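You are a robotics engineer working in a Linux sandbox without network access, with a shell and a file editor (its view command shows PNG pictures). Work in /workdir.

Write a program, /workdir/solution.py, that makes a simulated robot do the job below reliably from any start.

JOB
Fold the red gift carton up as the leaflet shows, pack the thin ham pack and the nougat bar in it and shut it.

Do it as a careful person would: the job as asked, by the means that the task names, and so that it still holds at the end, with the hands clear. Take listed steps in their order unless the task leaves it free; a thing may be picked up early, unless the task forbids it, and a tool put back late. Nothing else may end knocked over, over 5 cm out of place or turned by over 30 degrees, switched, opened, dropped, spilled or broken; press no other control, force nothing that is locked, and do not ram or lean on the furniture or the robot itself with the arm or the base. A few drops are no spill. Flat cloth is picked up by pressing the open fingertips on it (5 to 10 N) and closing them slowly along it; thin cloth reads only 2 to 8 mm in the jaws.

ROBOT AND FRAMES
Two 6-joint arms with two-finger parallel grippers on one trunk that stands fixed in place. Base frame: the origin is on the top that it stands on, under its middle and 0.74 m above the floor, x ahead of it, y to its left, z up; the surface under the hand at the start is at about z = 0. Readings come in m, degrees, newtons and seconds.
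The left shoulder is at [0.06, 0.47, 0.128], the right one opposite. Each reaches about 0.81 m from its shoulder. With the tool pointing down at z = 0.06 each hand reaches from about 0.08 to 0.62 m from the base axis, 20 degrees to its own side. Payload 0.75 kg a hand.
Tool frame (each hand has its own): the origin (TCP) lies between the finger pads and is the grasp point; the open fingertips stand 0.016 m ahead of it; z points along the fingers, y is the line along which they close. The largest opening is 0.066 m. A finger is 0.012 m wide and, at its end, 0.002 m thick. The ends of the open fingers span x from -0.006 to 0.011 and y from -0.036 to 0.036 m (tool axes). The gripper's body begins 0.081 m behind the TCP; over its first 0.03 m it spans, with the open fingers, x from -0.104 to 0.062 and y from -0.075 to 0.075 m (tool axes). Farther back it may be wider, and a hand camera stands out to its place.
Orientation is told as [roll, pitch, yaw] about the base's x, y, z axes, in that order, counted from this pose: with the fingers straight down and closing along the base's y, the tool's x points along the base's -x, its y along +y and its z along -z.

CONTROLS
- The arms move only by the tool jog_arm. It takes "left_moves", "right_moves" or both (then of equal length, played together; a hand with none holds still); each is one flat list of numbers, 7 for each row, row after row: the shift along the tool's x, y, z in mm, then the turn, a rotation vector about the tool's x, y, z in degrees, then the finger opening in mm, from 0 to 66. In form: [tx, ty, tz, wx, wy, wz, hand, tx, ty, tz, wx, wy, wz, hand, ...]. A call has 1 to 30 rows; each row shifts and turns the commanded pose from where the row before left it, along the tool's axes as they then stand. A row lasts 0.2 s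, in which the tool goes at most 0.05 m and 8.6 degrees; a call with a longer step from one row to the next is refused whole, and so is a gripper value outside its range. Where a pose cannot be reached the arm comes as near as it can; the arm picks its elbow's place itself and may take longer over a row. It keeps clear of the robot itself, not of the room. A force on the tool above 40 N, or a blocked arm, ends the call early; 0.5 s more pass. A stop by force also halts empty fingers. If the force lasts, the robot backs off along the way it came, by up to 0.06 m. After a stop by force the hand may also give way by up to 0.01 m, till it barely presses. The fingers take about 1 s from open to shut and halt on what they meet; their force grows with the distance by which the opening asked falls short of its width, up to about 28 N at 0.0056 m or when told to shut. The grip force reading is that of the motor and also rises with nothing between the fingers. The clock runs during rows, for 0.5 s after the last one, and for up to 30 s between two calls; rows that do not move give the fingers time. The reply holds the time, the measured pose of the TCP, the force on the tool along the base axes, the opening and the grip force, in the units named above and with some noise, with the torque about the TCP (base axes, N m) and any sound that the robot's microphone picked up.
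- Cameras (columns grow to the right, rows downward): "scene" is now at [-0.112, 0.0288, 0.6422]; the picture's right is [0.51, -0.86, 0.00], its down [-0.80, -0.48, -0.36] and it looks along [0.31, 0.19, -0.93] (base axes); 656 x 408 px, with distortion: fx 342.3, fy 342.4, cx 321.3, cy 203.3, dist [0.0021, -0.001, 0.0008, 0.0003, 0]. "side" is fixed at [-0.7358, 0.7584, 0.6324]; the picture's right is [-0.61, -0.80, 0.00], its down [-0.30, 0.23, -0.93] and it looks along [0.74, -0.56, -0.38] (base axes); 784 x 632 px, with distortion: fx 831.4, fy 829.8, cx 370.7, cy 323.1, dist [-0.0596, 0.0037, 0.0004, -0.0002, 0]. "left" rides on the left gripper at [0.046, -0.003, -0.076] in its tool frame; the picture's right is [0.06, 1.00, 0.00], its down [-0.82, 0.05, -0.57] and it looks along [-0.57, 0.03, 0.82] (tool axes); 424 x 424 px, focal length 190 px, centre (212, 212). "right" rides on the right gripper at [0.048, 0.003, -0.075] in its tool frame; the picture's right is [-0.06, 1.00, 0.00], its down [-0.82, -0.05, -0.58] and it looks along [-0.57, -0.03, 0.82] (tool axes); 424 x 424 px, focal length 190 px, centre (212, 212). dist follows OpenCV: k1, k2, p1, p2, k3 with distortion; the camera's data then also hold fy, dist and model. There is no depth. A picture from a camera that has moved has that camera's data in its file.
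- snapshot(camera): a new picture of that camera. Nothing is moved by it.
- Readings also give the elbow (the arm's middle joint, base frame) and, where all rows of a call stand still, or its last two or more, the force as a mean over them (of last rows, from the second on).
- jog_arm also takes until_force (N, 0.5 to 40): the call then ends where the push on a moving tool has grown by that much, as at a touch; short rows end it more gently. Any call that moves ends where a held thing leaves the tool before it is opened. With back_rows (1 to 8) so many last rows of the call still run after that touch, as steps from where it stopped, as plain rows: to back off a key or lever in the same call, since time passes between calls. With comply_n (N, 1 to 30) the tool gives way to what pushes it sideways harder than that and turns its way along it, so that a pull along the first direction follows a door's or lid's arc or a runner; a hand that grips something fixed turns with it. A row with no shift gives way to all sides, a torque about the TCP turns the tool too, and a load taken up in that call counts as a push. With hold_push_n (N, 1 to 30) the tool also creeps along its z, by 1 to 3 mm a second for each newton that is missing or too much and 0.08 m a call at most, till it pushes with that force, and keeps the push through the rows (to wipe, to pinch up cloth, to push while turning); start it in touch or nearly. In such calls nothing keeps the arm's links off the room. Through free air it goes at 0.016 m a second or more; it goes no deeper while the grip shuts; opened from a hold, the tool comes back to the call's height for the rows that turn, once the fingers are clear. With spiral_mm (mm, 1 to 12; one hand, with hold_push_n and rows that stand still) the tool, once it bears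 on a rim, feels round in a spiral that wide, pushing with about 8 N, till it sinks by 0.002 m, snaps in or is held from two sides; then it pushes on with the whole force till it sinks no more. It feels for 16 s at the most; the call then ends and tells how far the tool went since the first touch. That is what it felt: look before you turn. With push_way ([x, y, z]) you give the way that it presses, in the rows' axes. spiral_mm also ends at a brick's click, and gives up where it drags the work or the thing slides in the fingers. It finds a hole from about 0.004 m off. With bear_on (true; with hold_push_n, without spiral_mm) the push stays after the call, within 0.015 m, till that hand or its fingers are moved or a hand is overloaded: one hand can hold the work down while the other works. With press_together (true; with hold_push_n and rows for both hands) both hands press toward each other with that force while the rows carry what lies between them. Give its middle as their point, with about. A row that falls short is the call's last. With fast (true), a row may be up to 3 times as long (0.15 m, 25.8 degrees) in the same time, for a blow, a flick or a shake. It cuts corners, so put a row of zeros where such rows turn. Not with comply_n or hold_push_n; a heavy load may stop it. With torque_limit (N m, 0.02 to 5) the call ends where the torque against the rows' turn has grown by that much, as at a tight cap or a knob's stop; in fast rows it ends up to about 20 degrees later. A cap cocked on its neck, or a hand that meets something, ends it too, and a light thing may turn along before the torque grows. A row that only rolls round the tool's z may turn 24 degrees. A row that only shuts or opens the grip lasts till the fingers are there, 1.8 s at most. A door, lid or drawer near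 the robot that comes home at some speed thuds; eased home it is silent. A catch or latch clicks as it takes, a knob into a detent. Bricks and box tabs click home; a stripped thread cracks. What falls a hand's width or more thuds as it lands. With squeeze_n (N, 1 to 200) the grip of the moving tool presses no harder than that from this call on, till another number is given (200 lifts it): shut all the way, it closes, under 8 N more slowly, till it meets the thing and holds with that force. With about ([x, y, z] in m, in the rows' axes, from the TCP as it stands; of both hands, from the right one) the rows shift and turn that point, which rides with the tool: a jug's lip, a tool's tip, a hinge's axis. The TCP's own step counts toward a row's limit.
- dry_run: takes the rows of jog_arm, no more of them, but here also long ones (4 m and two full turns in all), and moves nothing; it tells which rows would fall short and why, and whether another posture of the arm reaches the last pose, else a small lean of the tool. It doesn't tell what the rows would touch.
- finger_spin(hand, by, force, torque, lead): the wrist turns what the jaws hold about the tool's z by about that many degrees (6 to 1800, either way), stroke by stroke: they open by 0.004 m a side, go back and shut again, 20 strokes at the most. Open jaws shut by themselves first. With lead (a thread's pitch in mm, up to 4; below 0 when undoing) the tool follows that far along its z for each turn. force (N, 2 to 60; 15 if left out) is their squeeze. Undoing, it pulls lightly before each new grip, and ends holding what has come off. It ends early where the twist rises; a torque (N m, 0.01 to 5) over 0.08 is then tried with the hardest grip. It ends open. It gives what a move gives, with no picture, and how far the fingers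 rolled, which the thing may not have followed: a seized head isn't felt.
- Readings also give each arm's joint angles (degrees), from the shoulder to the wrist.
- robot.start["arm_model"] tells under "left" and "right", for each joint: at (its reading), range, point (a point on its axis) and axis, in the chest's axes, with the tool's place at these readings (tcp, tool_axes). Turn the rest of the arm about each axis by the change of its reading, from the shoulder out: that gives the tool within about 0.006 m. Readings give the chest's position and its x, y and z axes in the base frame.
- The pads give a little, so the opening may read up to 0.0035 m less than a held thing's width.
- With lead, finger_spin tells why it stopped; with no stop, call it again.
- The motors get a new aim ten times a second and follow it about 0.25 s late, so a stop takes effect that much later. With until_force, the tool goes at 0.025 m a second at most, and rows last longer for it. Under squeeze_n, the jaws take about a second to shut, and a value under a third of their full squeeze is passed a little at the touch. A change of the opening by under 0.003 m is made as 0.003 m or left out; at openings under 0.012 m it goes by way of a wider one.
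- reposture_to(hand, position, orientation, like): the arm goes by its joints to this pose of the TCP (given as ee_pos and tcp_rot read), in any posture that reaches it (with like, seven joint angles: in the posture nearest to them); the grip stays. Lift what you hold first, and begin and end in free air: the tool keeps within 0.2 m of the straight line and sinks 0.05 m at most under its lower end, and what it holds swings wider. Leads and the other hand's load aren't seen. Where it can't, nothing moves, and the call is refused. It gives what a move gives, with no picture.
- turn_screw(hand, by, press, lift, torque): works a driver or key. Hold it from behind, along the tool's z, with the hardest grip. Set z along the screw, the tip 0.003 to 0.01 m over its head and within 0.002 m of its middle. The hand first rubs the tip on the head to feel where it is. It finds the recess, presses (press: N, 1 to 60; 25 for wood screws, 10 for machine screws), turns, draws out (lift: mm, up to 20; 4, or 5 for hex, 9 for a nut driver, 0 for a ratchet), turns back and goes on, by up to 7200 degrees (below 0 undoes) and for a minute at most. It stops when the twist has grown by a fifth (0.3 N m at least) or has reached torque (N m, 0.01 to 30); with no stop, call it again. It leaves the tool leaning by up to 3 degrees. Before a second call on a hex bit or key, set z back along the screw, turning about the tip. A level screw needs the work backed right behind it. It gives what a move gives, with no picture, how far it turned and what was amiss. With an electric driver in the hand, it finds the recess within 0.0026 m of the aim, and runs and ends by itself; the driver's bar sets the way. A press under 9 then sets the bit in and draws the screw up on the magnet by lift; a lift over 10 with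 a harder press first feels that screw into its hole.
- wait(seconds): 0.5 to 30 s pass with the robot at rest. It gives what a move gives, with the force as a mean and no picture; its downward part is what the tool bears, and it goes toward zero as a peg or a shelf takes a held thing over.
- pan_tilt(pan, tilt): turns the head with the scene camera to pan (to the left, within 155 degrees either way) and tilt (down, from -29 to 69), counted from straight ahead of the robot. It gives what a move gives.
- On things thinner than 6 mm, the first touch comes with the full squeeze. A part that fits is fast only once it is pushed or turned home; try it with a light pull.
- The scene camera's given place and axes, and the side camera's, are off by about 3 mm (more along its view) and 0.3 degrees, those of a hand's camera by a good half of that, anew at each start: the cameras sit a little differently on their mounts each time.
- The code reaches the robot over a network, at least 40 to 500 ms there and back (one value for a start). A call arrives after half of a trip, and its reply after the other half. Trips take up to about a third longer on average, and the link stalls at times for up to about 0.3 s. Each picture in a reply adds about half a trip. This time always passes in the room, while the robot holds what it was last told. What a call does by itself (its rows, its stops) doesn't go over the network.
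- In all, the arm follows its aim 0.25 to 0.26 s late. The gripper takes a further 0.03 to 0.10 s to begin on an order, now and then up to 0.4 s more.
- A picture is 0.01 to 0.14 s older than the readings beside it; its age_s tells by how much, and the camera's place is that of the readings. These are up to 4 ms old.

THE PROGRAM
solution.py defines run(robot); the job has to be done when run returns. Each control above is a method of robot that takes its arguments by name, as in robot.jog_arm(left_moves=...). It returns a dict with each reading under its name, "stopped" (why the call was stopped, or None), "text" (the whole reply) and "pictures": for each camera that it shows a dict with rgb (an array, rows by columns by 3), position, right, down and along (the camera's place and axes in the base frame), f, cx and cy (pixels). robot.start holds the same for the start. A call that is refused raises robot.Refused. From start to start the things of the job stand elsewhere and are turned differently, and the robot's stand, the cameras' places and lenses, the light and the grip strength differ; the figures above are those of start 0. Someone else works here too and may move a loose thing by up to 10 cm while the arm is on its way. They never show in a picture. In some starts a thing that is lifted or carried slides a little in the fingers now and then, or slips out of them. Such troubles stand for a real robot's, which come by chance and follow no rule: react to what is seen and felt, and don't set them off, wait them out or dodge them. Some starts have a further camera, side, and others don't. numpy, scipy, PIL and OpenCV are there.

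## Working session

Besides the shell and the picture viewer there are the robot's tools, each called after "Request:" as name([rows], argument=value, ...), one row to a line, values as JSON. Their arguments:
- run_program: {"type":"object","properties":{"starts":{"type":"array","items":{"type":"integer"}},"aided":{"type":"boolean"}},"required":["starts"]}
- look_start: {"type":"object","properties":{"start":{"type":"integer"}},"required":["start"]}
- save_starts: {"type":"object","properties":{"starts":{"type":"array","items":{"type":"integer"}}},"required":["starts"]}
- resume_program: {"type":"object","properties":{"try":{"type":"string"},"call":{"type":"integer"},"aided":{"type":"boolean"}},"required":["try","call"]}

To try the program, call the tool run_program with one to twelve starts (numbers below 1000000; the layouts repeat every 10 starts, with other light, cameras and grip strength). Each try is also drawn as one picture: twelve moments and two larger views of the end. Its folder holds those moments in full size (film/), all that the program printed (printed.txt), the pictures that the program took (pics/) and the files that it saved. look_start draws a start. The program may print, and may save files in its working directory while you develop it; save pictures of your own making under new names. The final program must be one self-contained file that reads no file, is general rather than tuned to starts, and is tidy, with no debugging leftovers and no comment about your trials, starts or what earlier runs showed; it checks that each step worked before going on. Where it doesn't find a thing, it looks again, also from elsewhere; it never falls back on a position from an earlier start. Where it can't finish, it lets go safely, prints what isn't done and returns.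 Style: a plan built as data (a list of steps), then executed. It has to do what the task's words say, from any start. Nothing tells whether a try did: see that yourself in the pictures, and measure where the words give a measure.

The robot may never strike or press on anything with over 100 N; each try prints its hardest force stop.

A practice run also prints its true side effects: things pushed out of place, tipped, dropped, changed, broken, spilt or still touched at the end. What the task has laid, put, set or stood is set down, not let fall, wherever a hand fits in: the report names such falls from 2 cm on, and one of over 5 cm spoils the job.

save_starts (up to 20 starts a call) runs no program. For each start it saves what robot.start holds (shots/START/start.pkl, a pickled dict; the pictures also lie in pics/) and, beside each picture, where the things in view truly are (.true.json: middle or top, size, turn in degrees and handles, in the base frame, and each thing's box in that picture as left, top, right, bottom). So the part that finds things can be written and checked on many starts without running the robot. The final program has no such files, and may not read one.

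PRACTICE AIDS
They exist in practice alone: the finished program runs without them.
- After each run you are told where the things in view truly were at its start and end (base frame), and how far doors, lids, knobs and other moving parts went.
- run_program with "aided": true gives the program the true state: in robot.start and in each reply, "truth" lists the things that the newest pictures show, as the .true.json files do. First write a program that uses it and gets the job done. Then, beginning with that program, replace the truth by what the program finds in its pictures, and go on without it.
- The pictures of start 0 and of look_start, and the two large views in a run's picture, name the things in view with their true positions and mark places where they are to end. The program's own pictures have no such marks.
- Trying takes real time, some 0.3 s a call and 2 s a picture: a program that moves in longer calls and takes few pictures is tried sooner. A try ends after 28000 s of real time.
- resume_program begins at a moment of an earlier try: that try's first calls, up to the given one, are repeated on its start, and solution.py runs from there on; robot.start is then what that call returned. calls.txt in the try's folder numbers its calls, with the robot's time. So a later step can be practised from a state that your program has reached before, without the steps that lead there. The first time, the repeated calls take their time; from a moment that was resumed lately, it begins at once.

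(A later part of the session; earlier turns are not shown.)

```bash
cd /workdir && ls && wc -l src/*.py && cat extra.py && cat dev.sh
```

```text
aid.py
cal1.py
cal2.py
crop.py
dev.sh
dv.py
ed.py
extra.py
geo.py
keep
last.sh
lg.sh
lib.py
lifts.py
ln.sh
log.txt
mk.sh
mont.py
old
pics
plot.py
res.py
runs
shots
show.py
sm.sh
solution.py
src
start0
v
w1.py
w2.py
w3.py
  369 src/a_motion.py
  325 src/b_vision.py
  185 src/c_cell.py
  214 src/d_table.py
  422 src/e_fold.py
   70 src/f_plan.py
 1585 total
def hook(cell,i):
    hand=RIGHT; R=cell.robot
    def lifted(wall, flap, inward, upward, speed=30, y=-18):
        push = (-inward * cos(flap) - upward * sin(flap), 0, upward * cos(flap) - inward * sin(flap))
        edge = 85.6 + 56.4 * cos(wall) + 55 * cos(flap), y, 1.5 + 56.4 * sin(wall) + 55 * sin(flap)
        return To(edge, jaw=OUT, push=push, speed=speed)
    def show(tag):
        R.snapshot(camera='scene'); print('   >>',tag,[round(R.T[n]['now'],1) for n in ('right outer wall','right wall top','right inner wall')])
    hold(cell, OTHER[hand], ON_MIDDLE, 0)
    V=[('new',12,10,[[(0,3,10,.5),(1,12,7,1)],[(4,22,4.5,1.5)]]),
       ('old',12,10,[[(0,3,10,.5),(0,12,9,2)],[(0,22,8,2)]]),
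       ('new22',12,10,[[(0,3,10,.5),(1,12,7,1),(4,22,4.5,1.5)]]),
       ('old22',12,10,[[(0,3,10,.5),(0,12,9,2),(0,22,8,2)]]),
       ('slow',12,10,[[(0,3,10,.5,10),(1,12,7,1,15),(4,22,4.5,1.5,20)]]),
       ('lean18',12,18,[[(0,3,10,.5),(1,12,7,1),(4,22,4.5,1.5)]]),
       ('lean3',12,3,[[(0,3,10,.5),(1,12,7,1),(4,22,4.5,1.5)]]),
       ('hi',18,10,[[(0,3,16,.5),(1,12,13,1),(4,22,10,1.5)]]),
       ('keepP',12,10,[[(0,3,12,.5),(0,12,11,2),(4,22,5,2)]])]
    for tag,P,lean,legs in V:
        cell.move(hand, To((225, -18, 40), tilt(-90, lean, 0), 40, jaw=OUT, free=True), To((207, -18, 10), jaw=OUT),
              To((207, -18, 0), jaw=OUT, speed=40), To(push=(0, 0, -5), seconds=0.4),
              To((197, -18, 0), jaw=OUT, push=(-P, 0, -5), seconds=1))
        for k,leg in enumerate(legs):
            cell.move(hand,*([To(seconds=.6)] if k==0 else []),*(lifted(*a) for a in leg)); show(f'{tag}{k}')
        cell.move(hand, lifted(0,8,0,0), To((212, -18, 15), jaw=OUT)); show('after')
    CFG['steps']=0; raise SystemError('end')
CFG['hook']=hook
#!/bin/bash
# ./dev.sh ["stop=5,watch=(7,)"] [RUN:STEP ...] : build solution.py with the dev aids (and resume states)
cd /workdir; cat src/*.py dv.py > solution.py; echo "CFG.update($1)" >> solution.py
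[ -f extra.py ] && cat extra.py >> solution.py
shift
[ -n "$1" ] && python - "$@" <<'PY'
import sys,glob,pickle,base64
S=[]
for a in sys.argv[1:]:
    run,step=a.split(':'); d=glob.glob(f'runs/{run}')or glob.glob(f'runs/{run}*'); assert len(d)==1,d
    name,calls,blob=pickle.load(open(d[0]+'/states.pkl','rb'))[int(step)]
    S.append((pickle.loads(blob)['reading']['time_s'],name,calls,base64.b64encode(blob))); print('resume',d[0][5:],'call',calls,name,S[-1][0])
open('solution.py','a').write(f"CFG.update(states={S!r})\n")
PY
python -c "compile(open('solution.py').read(),'s','exec')"
```

```bash
cd /workdir && cat src/e_fold.py
```

```text
# ---------------------------------------------------------------- holding the carton down
#
# From here on points are in the carton's frame, with +x on each hand's own side.

FRONT, BACK, OUT, IN = (0, -1, 0), (0, 1, 0), (1, 0, 0), (-1, 0, 0)


@dataclass(frozen=True, eq=False)
class Hold:
    """Fingertips bearing on the carton: the tool's axes, and the way from free air to the spot."""
    axes: object
    path: tuple
    inward: float = 0.0
    force: float = 24.0
    gap: float = 0.0
    on_floor: bool = True


ON_BACK_WALL = Hold(aim(0, 42, 10), ((20, 50, 80), (-5, 70, 45), (-5, 70, 13), (-5, 70, 3)), on_floor=False)
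ON_FLOOR = Hold(aim(0, 35, 65), ((30, 10, 90), (15, 10, 55), (15, 10, 13), (15, 10, 3)))
ON_MIDDLE = Hold(aim(90, 23, -72), ((120, -50, 100), (10, -12, 75), (10, 11, 13), (10, 12, 3)), force=21)
BEFORE_LID = replace(ON_MIDDLE, path=((120, -50, 100), (25, -12, 75), (25, 19, 13), (25, 20, 3)))
ON_FLAT_END = Hold(aim(0, 35, 0), ((150, -10, 100), (136, 5, 70), (136, 5, 13), (136, 5, 3)))
ON_FLOOR_END = Hold(aim(0, 47, 0), ((110, -30, 100), (74, 0, 80), (74, 0, 13), (74, 0, 3)))
ON_END_WALL = Hold(aim(0, 62, 0), ((130, -40, 100), (75, -5, 70), (75, -5, 59)), 7)
# With the end wall's outer edge between the jaws, no finger can stray into the way of a wing.
ON_END_EDGE = Hold(aim(-90, 62, 0), ((135, -30, 95), (102, -15, 59), (82, -15, 56), (81.5, -15, 51)), 2, gap=12)
REST = To((200, -45, 115), aim(0, 50, 0), OPEN, free=True)


def release(cell, hand):
    spot, cell.holds[hand] = cell.holds[hand], None
    if spot:
        tip, _ = cell.pose(hand)
        cell.move(hand, To(push=SLACK), To(tip + (0, 0, 12), speed=60), *(To(point) for point in spot.path[-3::-1]))


def rest(cell, hand):
    release(cell, hand)
    cell.move(hand, REST)


def hold(cell, hand, spot, attempt=0, look=True):
    """Hold the carton down with one hand, and see where that has left it."""
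    if cell.holds[OTHER[hand]]:
        rest(cell, OTHER[hand])
    if cell.holds[hand] is not spot:
        release(cell, hand)
        cell.move(hand, To(spot.path[0], spot.axes, 2 * spot.gap, free=True))
        if look:
            cell.look()
        shift = cell.frame[hand].T @ (on_table(WORK_PLACE) - cell.origin)
        astray = look and spot is ON_MIDDLE and np.linalg.norm(shift) > 35
        if astray:
            cell.park(OTHER[hand])
        cell.holds[hand], point, force = spot, np.array(spot.path[-1], float), spot.force - 3 * (attempt % 2)
        cell.move(hand, *(To(point) for point in spot.path[1:-1]), To(point, gap=spot.gap, speed=40))
        if astray:
            cell.move(hand, To(push=(0, 0, -DRAG_FORCE)))
            drag(cell, hand, point, point + shift)
        cell.move(hand, To(point + astray * shift, push=(-spot.inward, 0, -force)), To(seconds=0.4),
                  To(push=(-spot.inward, 0, 4 - force)))
    if look:
        cell.look()
        if np.linalg.norm(cell.pose(hand)[0] - spot.path[-1]) > 14:
            raise Failed("the holding hand is off its spot")


def check_fold(cell, hinge, low, high, angles, cameras=(SCENE,)):
    """See that a hinge stands between two angles; `angles` are those it may have come to."""
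    shape = cell.look({hinge: angles}, cameras)
    if not low <= shape[hinge] <= high:
        cell.folds.update({key: shape[key] for key in cell.folds}, back=shape["back"] + shape["floor"])
        raise Failed(f"the {hinge} stands at {shape[hinge]:.0f} degrees")


# ---------------------------------------------------------------- the long walls
#
# Card springs back by about two fifths of its fold, so each fold is taken well past its
# angle and held there for some seconds.

def crease_back_hinge(cell, attempt, hand):
    """With the back wall held down, lift all that lies before it by the blank's front edge.

    No finger gets under flat card, so the finger pushes on the edge and lifts it by friction.
    The crease then keeps that edge off the table.
    """
    def lifted(angle, inward, upward, **pace):
        push = (0, inward * cos(angle) + upward * sin(angle), upward * cos(angle) - inward * sin(angle))
        return To((30, 43.5 - 140 * cos(angle), 1.5 + 140 * sin(angle)), jaw=FRONT, push=push, **pace)

    extra = 2 * attempt
    if not cell.folds:
        slide_blank(cell, attempt)
        cell.use_carton_frame()
    cell.move(hand, To((60, -120, 130), aim(0, 10, -90), 40, free=True))
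    hold(cell, OTHER[hand], ON_BACK_WALL, attempt)
    cell.move(hand, To((30, -106, 40), jaw=FRONT), To((30, -106, 10), jaw=FRONT), To((30, -106, 0), jaw=FRONT, speed=40),
              To(push=(0, 0, -5), seconds=0.4), To((30, -96.5, 0), jaw=FRONT, push=(0, 17 + extra, -5), seconds=1))
    cell.move(hand, To(seconds=0.6), lifted(2, 14 + extra, 0.5, seconds=0.6),
              *(lifted(angle, force + extra, up, speed=25)
                for angle, force, up in ((8, 13, 1.5), (16, 13, 2), (24, 12, 2), (31, 12, 2))))
    cell.pause(4)
    cell.move(hand, lifted(18, 3, 0, speed=60), To((30, -112, 40), jaw=FRONT, push=SLACK))
    cell.folds["back"] = 11
    check_fold(cell, "floor", 7, 25, range(0, 26, 3))


def raise_front_wall(cell, attempt, hand):
    """Put a finger under the lifted front wall, press the floor down, and fold the wall over."""
    def behind(angle, **way):
        return To((45, -43.5 - 42 * cos(angle), 1.5 + 42 * sin(angle)), jaw=FRONT, **way)

    if attempt:
        cell.move(hand, To((60, -130, 130), aim(0, 32, -90), 56, free=True))
        hold(cell, OTHER[hand], ON_BACK_WALL, attempt, look=False)
    cell.move(hand, To((45, -112, 30), aim(0, 32, -90), 56, jaw=FRONT), To((45, -112, 9), jaw=FRONT),
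              To((45, -84, 8), jaw=FRONT, speed=50))
    hold(cell, OTHER[hand], ON_FLOOR, attempt, look=False)
    cell.folds["front"] = max(17, cell.folds.get("front", 0))
    cell.look()
    cell.move(hand, *(behind(angle - 3, gap=gap, push=(0, 5 * sin(angle), 5 * cos(angle)), speed=35)
                      for angle, gap in ((30, 50), (45, 40), (60, 32), (75, 28), (90, 28), (105, 28), (120, 28),
                                         (134, 28), (148, 28))))
    cell.pause(9)
    cell.move(hand, *(behind(angle, push=SLACK, speed=70) for angle in (120, 100, 75)), To((45, -60, 90), jaw=FRONT),
              To((110, -20, 120)))
    rest(cell, hand)
    cell.folds["front"] = 85
    check_fold(cell, "front", 50, 100, range(5, 86, 10))


def raise_back_wall(cell, attempt, hand):
    """Take the lid's side edge between the jaws and swing it over, with the back wall."""
    def caged(angle, x=55, gap=34, speed=80):
        return To((x, 43.5 + 152 * cos(angle - 1), 1.5 + 152 * sin(angle - 1)),
                  aim(min(angle - 90, (angle - 90) / 4), 60, 0), gap, jaw=(0, sin(angle), -cos(angle)), speed=speed)

    holder = OTHER[hand]
    hold(cell, holder, ON_MIDDLE, attempt)
    start = cell.shape["back"] + 0.6 * cell.shape["lid"]
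    cell.move(hand, replace(caged(max(start + 6, 24), 150), free=True), caged(start - 1, 110, 40), caged(start - 1, 55, 40, 60))
    if start < 40:
        cell.move(hand, *(caged(angle) for angle in range(25, 86, 10)))
        cell.pause(3)
        cell.move(hand, *(caged(angle, speed=100) for angle in (70, 55, 42)))
        start = 42
    hold(cell, holder, ON_FLAT_END, attempt, look=False)
    cell.move(hand, *(caged(angle) for angle in np.linspace(start + 12, 154, 11)))
    cell.pause(9)
    cell.move(hand, *(caged(angle, speed=100) for angle in (135, 120, 105, 92, 82)), caged(82, 140))
    rest(cell, hand)
    cell.folds.update(back=84, lid=8)
    check_fold(cell, "back", 75, 95, range(4, 100, 8))


# ---------------------------------------------------------------- the ends

def fold_ear(cell, attempt, hand, wall):
    """Sweep an ear in and pinch it against its wall, from where it springs back to square."""
    way = 1 if wall == "front" else -1

    def at(x, depth, z, lean=54, jaw=(0, way, 0), **pace):
        return To((x, way * (depth - 43.5 - z * cos(84)), z), aim(0, lean, 0), jaw=jaw, **pace)

    hold(cell, OTHER[hand], ON_MIDDLE, attempt)
    cell.move(hand, at(150, -22, 50, gap=48, free=True), at(112, -20, 15), at(112, -6, 15, speed=60),
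              at(111, 8, 15, speed=40), at(104, 21, 15, speed=40), at(92, 29, 16, speed=50))
    cell.move(hand, at(78, 29, 19, 57, gap=40, speed=50), at(66, 24, 24, 60, gap=28, seconds=0.6),
              at(62, 17, 24, 60, gap=19, seconds=0.6), at(61, 6.5, 24, 60, None, gap=14, seconds=0.6))
    cell.pause(2.7)
    cell.move(hand, at(64, 25, 24, 60, gap=28, seconds=0.8), at(85, 25, 24, 60, gap=34, speed=60),
              at(125, 22, 24, 60, gap=44), at(175, 22, 50, 55))
    rest(cell, hand)
    cell.folds[f"{hand} {wall} ear"] = 89
    check_fold(cell, f"{hand} {wall} ear", 55, 125, range(-1, 90, 15))


def lift_end_flap(cell, attempt, hand):
    """Lift an end flap by friction on its edge, so that it keeps a gap for a finger.

    The wall top lies between two hinges, and the one that gives first takes all further
    bending. That has to be the outer wall's, so the push on the edge eases early.
    """
    def lifted(wall, flap, inward, upward, speed=30):
        push = (-inward * cos(flap) - upward * sin(flap), 0, upward * cos(flap) - inward * sin(flap))
        edge = 85.6 + 56.4 * cos(wall) + 55 * cos(flap), -18, 1.5 + 56.4 * sin(wall) + 55 * sin(flap)
        return To(edge, jaw=OUT, push=push, speed=speed)

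    extra = 1.5 * attempt
    hold(cell, OTHER[hand], ON_MIDDLE, attempt)
    cell.move(hand, To((225, -18, 80), tilt(-90, 10, 0), 40, jaw=OUT, free=True), To((207, -18, 10), jaw=OUT),
              To((207, -18, 0), jaw=OUT, speed=40), To(push=(0, 0, -5), seconds=0.4),
              To((197, -18, 0), jaw=OUT, push=(-12 - extra, 0, -5), seconds=1))
    cell.move(hand, To(seconds=0.6), lifted(0, 3, 10 + extra, 0.5), lifted(1, 12, 7 + extra, 1),
              lifted(5, 27, 4 + extra, 1.5), lifted(9, 43, 3, 1.5), lifted(9, 58, 2, 1.5))
    cell.pause(2.5)
    cell.move(hand, lifted(4, 32, 0, 0, 40), To((212, -18, 27), jaw=OUT), To((260, -18, 60), jaw=OUT))
    cell.folds[f"{hand} wall top"] = 18
    check_fold(cell, f"{hand} wall top", 10, 50, range(0, 41, 6))


def close_end(cell, attempt, hand, spot):
    """Raise an outer wall, roll the inner wall over the ears, and press it till its tab clicks."""
    def outer(radius, angle, lean=None, gap=None, speed=60, **way):
        return To((85.6 + radius * cos(angle), 0, 1.5 + radius * sin(angle)), lean and tilt(-90, *lean), gap,
                  jaw=OUT, speed=speed, **way)

    def inner(radius, angle, jaw, lean=None, gap=None, **way):
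        return To((79 - radius * sin(angle), 0, 54.6 + radius * cos(angle)), lean and tilt(-90, *lean), gap,
                  jaw=jaw, **way)

    def flatten_wall_top():
        """One finger stands the wall up, so that the other's side can press on its top."""
        def below(radius, angle, **way):
            return To((85.6 + radius * cos(angle), 23, 1.5 + radius * sin(angle)), jaw=OUT, speed=40, **way)

        def on_top(lean, inward, force, seconds=1):
            return To((72, -23, 58), aim(-45, lean, 0), None, (-inward, 0, -force), IN, seconds=seconds)

        cell.move(hand, To((190, 23, 70), aim(-45, 70, 0), OPEN, jaw=OUT, free=True), To((160, 23, 24), jaw=OUT),
                  below(48, 26), below(44, 45), below(38, 68), below(33, 85, push=(-3, 0, 0)))
        cell.move(hand, on_top(70, 4, 2), on_top(70, 3, 10), on_top(65, 2, 12), on_top(65, 2, 24), To(seconds=5))
        cell.move(hand, on_top(70, 3, 4), below(36, 85, push=SLACK), outer(40, 86, (50, 8), 56, speed=40),
                  outer(40, 86, (30, 16), 50, speed=40))

    hold(cell, OTHER[hand], spot, attempt)
    clicks, panels = cell.clicks, [f"{hand} {panel}" for panel in ("outer wall", "wall top", "inner wall")]
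    if cell.folds.get(panels[2]):       # rolled before, and sprung half open
        flatten_wall_top()
    else:
        cell.move(hand, To((235, 0, 60), tilt(-90, 34, 0), 50, jaw=OUT, free=True), To((215, 0, 25), jaw=OUT),
                  To((212, 0, 7), jaw=OUT), To((186, 0, 6), jaw=OUT, speed=40))
        cell.move(hand, outer(94, 12, speed=40), outer(88, 28), outer(88, 45, (34, 10), 40),
                  outer(88, 62, (32, 12), 34), outer(88, 80, (30, 12), 30), inner(34, 20, OUT, speed=60))
        cell.move(hand, inner(34, 50, OUT, speed=40), inner(34, 85, OUT, (25, 14), 26, speed=30),
                  inner(34, 85, OUT, gap=0, seconds=0.8))
        cell.move(hand, inner(35, 70, None, (3, 16), speed=60), inner(35, 70, IN, gap=62, seconds=1.8),
                  inner(35, 76, IN, (24, 16), speed=60))
    cell.folds.update(zip(panels, (50, 55, 36)))
    cell.move(hand, inner(35, 90, IN, (24, 16), 49, seconds=0.8))
    if cell.held_back(hand) > 10:
        raise Failed("the end wall isn't between the jaws")
    cell.move(hand, inner(37, 112, IN, (16, 18), 46, speed=30), inner(41, 135, IN, (8, 18), 40, speed=30),
              inner(44, 155, IN, (5, 20), 29, push=(-2, 0, -3), speed=30))
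    cell.make_up(hand)
    cell.move(hand, To((82.3, 0, 16), tilt(-90, 3, 20), 0, SLACK, seconds=1.6))
    cell.move(hand, To(seconds=0.4), squeeze_n=12)
    cell.move(hand, To((82.3, 0, 7), push=(0, 0, -19), seconds=1.6), To(seconds=0.6))
    cell.move(hand, To(push=SLACK), To(gap=28, seconds=0.8), squeeze_n=FIRM)
    cell.move(hand, To((82.3, -20, 80), speed=60), To((130, -50, 100)))
    rest(cell, hand)
    cell.folds.update(dict.fromkeys(panels, 90))
    check_fold(cell, panels[0], 78, 100, range(0, 91, 10))
    if cell.clicks == clicks:
        cell.move(hand, To((130, -40, 100), aim(0, 62, 0), 0, free=True), To((74, -5, 70)), To((74, -5, 59), speed=40),
                  To(push=(0, 0, -20), seconds=1))
        cell.move(hand, To(push=SLACK), To((76, -5, 75), speed=60), To((130, -40, 100)))
        rest(cell, hand)
    if cell.clicks == clicks and attempt < 2:
        raise Failed(f"the {hand} end hasn't clicked home")
    cell.folds.update(front=88, back=88)
    cell.locked.update(panels, ("front", "back", f"{hand} front ear", f"{hand} back ear"))


# ---------------------------------------------------------------- the lid

def on_lid(lid, along, above=0.0):
    """(y, z) of a point on the lid, or `above` its outside, for the lid's angle from upright."""
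    return np.array([44 - along * sin(lid) + above * cos(lid), 54.5 + along * cos(lid) + above * sin(lid)])


def on_tuck(lid, tuck, along, above=0.0):
    return on_lid(lid, 83.8) + on_lid(lid + tuck, along, above) - on_lid(0, 0)


def lid_lean(cell):
    return cell.shape["back"] + cell.shape["lid"] - 90


def bend_lid(cell, attempt, hand, bent, rests):
    """Take the tuck flap by its side and hold the lid and the flap at the angles `bent`,
    from where they spring back to `rests`."""
    def at(lid, tuck, along=14, **way):
        return To((25 + 0.6 * (along - 14), *on_tuck(lid, tuck, along)), rolled(lid + tuck, 35), **way)

    def sweep(start, end):
        count = int(np.abs(np.subtract(end, start)).max() / 10) + 2
        return [at(*angles, speed=80) for angles in np.linspace(start, end, count)[1:]]

    hold(cell, OTHER[hand], ON_MIDDLE, attempt)
    start, sprung = (lid_lean(cell), cell.shape["tuck"]), np.add(rests, 0.15 * np.subtract(bent, rests))
    cell.move(hand, To((150, 10, 160)), at(*start, 70, gap=40, free=True), at(*start, speed=80), To(gap=0, seconds=1.2))
    if cell.shape["back"] < 85:     # draw the back wall up first, till its ear catches in the end wall
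        cell.move(hand, *sweep(start, (22, start[1])))
        start = 22, start[1]
    cell.move(hand, *sweep(start, bent))
    cell.pause(4.7)
    cell.move(hand, *sweep(bent, sprung), To(gap=40, seconds=1), at(*sprung, 70), To((150, 20, 190)))
    rest(cell, hand)
    cell.folds.update(lid=rests[0], tuck=rests[1])
    check_fold(cell, "lid", rests[0] - 20, rests[0] + 12, range(-58, 18, 10))
    check_fold(cell, "tuck", rests[1] - 20, rests[1] + 25, range(0, 81, 10))


def fold_wing(cell, attempt, hand):
    """Sweep a wing in and pinch it against the lid, from where it springs back to square.

    The sweep draws the lid upright, where the holding hand's body stops it.
    """
    def at(x, depth, push=SLACK, jaw=FRONT, lid=None, **pace):
        point = on_lid(lean if lid is None else lid, 43, -depth)
        return To((x, *point), rolled(lean, 68), jaw=jaw, push=turn(x=lean) @ push, **pace)

    hold(cell, OTHER[hand], BEFORE_LID, attempt)
    lean = lid_lean(cell)
    cell.move(hand, at(170, -10, gap=48, free=True), at(150, -25), at(109, -23))
    cell.move(hand, at(109, -8, speed=60), at(108, 12, (0, -4, 0), lid=2, speed=40),
              at(100, 26, (-2, -3, 0), lid=3, speed=40), at(84, 33, (-3, -1, 0), lid=2, speed=50))
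    cell.move(hand, at(68, 31, (-3, 1, 0), lid=lean / 2, speed=50), at(56, 24, (-2, 2, 0), speed=50),
              at(52, 15, speed=50), at(51, 4.5, jaw=None, gap=13, seconds=0.8))
    cell.pause(4.7)
    cell.move(hand, at(56, 22, gap=44, seconds=0.8), at(135, 22))
    rest(cell, hand)
    cell.folds[f"{hand} wing"] = 95
    check_fold(cell, f"{hand} wing", 75, 130, range(5, 96, 15))


PLAY = 11       # how far from the middle the goods may lie and leave room for the wings


def offset_of(cell, hand, goods, top, across):
    """Where along the carton the hand's camera shows a thing whose top is at that height; None if it doesn't."""
    yaws = [cell.shape["yaw"] + half + angle for half in (0, 180) for angle in range(-15, 16, 3)]
    score, place = goods.find(cell.picture(hand), cell.origin + (0, 0, top), (60, across), yaws, 1.5, SHADED_CARD)
    return cell.to_frame(hand, on_table(place), np.eye(3))[0][0] if score > 0.55 else None


def pack(cell, attempt, goods, level):
    """Lay a thing in the middle of the carton, on what lies at the height `level`."""
    def approach(lean):
        return To((130, -100, 85), aim(0) @ lean, free=True), To((20, -50, 85), rolled(4, 0) @ lean), To((0, -3, 85))

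    def leave():
        cell.move(hand, To((20, -50, 95)), To((150, -90, 110)))
        cell.park(hand)

    def lay_down():
        check_grip(cell, hand, goods)
        tip, _ = cell.pose(hand)
        slid = offset_of(cell, hand, goods, tip[2] + goods.size[2] - GRIP_HEIGHT, 10) or 0
        cell.move(hand, To((-slid, 1, 60)), To((-slid, 2, level + GRIP_HEIGHT + 2), speed=40), carrying=True)
        let_go_of(cell, hand)
        cell.move(hand, To((-slid, 0, 70), speed=80), To((0, -3, 95), rolled(4, 0), speed=80))

    for hand in SIDE:
        release(cell, hand)
        cell.park(hand)
    cell.look()
    hand, offset = hand_for(cell.places[goods]), None
    if attempt:
        cell.move(hand, To(gap=45), *approach(turn()))
        offset = offset_of(cell, hand, goods, level + goods.size[2], 24)
        if offset is None:
            leave()
    if offset is None:
        locate(cell, goods)
        hand, lean = pick(cell, goods, attempt)
        cell.look()
        cell.move(hand, To((160, -130, 45), aim(0) @ lean, free=True), *approach(lean), carrying=True)
        lay_down()
    elif abs(offset) > PLAY:
        raised = (52 - level) / 2 * (abs(offset) > 20)      # one end lies on a wall
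        cell.move(hand, To((offset / 2, 1, 70), gap=54), To((offset / 2, 1, level + raised + GRIP_HEIGHT), speed=40))
        cell.move(hand, To(gap=0, seconds=2), squeeze_n=GENTLE)
        cell.move(hand, To((0, -3, 85), speed=50), carrying=True)
        lay_down()
    offset = offset_of(cell, hand, goods, level + goods.size[2], 24)
    leave()
    if offset is None or abs(offset) > PLAY:
        raise Failed(f"the {goods.name} isn't seen in the middle of the carton")


def shut_lid(cell, attempt, hand):
    """Push the lid over, bend the tuck flap in between the jaws, guide it behind the front wall, and press."""
    def closing(lid, force, radial=0.0):
        return 0, radial * sin(lid) - force * cos(lid), -force * sin(lid) - radial * cos(lid)

    def behind(lid, roll, out, gap, force=2.5, **pace):
        point = on_lid(lid, 61, 2 + 6 * sin(out) * abs(sin(lid - roll))) if lid > 0 else on_lid(lid, 83.8) + (4, -23)
        return To((20, *point), rolled(roll, out), gap, closing(lid, force), BACK, **pace)

    def caged(lid, tuck, force, radial, seconds=0.8):
        rear, fore = on_lid(lid, 60, 1.5), on_tuck(lid, tuck, 26, 1.5)
        roll = azimuth(rear - fore)
        middle = (rear + fore) / 2 + 1.5 * np.array([-sin(roll), cos(roll)])
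        return To((20, *middle), rolled(roll, 15), np.linalg.norm(rear - fore), closing(lid, force, radial), seconds=seconds)

    holder = OTHER[hand]
    rest(cell, holder)
    hold(cell, holder, ON_END_EDGE, attempt)
    cell.move(hand, To((150, 40, 200), rolled(-25, 40), 0, free=True), To((70, 120, 170)), To((20, 112, 102), speed=80))
    cell.move(hand, *(behind(lid, min(-27, -0.85 * lid), 31.6 - 0.3 * lid, 0, speed=60) for lid in range(-38, 53, 10)))
    if cell.held_back(hand) > 11:
        raise Failed("something stops the lid")
    cell.move(hand, behind(52, -46, 15, 50, seconds=1.6))
    cell.move(hand, caged(50, 60, 2.5, 0, 1.4))
    cell.move(hand, caged(48, 80, 2.3, 3), caged(48, 100, 2.3, 4.5), caged(49, 118, 2.3, 5))
    cell.move(hand, caged(58, 118, 2.5, 5), caged(68, 116, 2.5, 4.5))
    cell.move(hand, behind(70, 20, 15, 48, 3, seconds=1), behind(72, -12, 15, 48, 3, seconds=1))
    rest(cell, holder)
    cell.move(hand, behind(80, -12, 15, 48, 4, speed=40), behind(90, -12, 15, 48, 5, speed=40),
              To(push=(0, 0, -8), seconds=0.6))
    cell.pause(6)
    cell.move(hand, To(push=SLACK), To(cell.pose(hand)[0] + (0, 0, 25), speed=80), To((150, -30, 130)))
    rest(cell, hand)
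    cell.pause(4)
    cell.folds.update(lid=91, tuck=89)
    check_fold(cell, "lid", 82, 100, range(1, 92, 10), (SCENE, LEFT, RIGHT))
    check_fold(cell, "tuck", 75, 105, range(9, 90, 20), (SCENE, LEFT, RIGHT))
```

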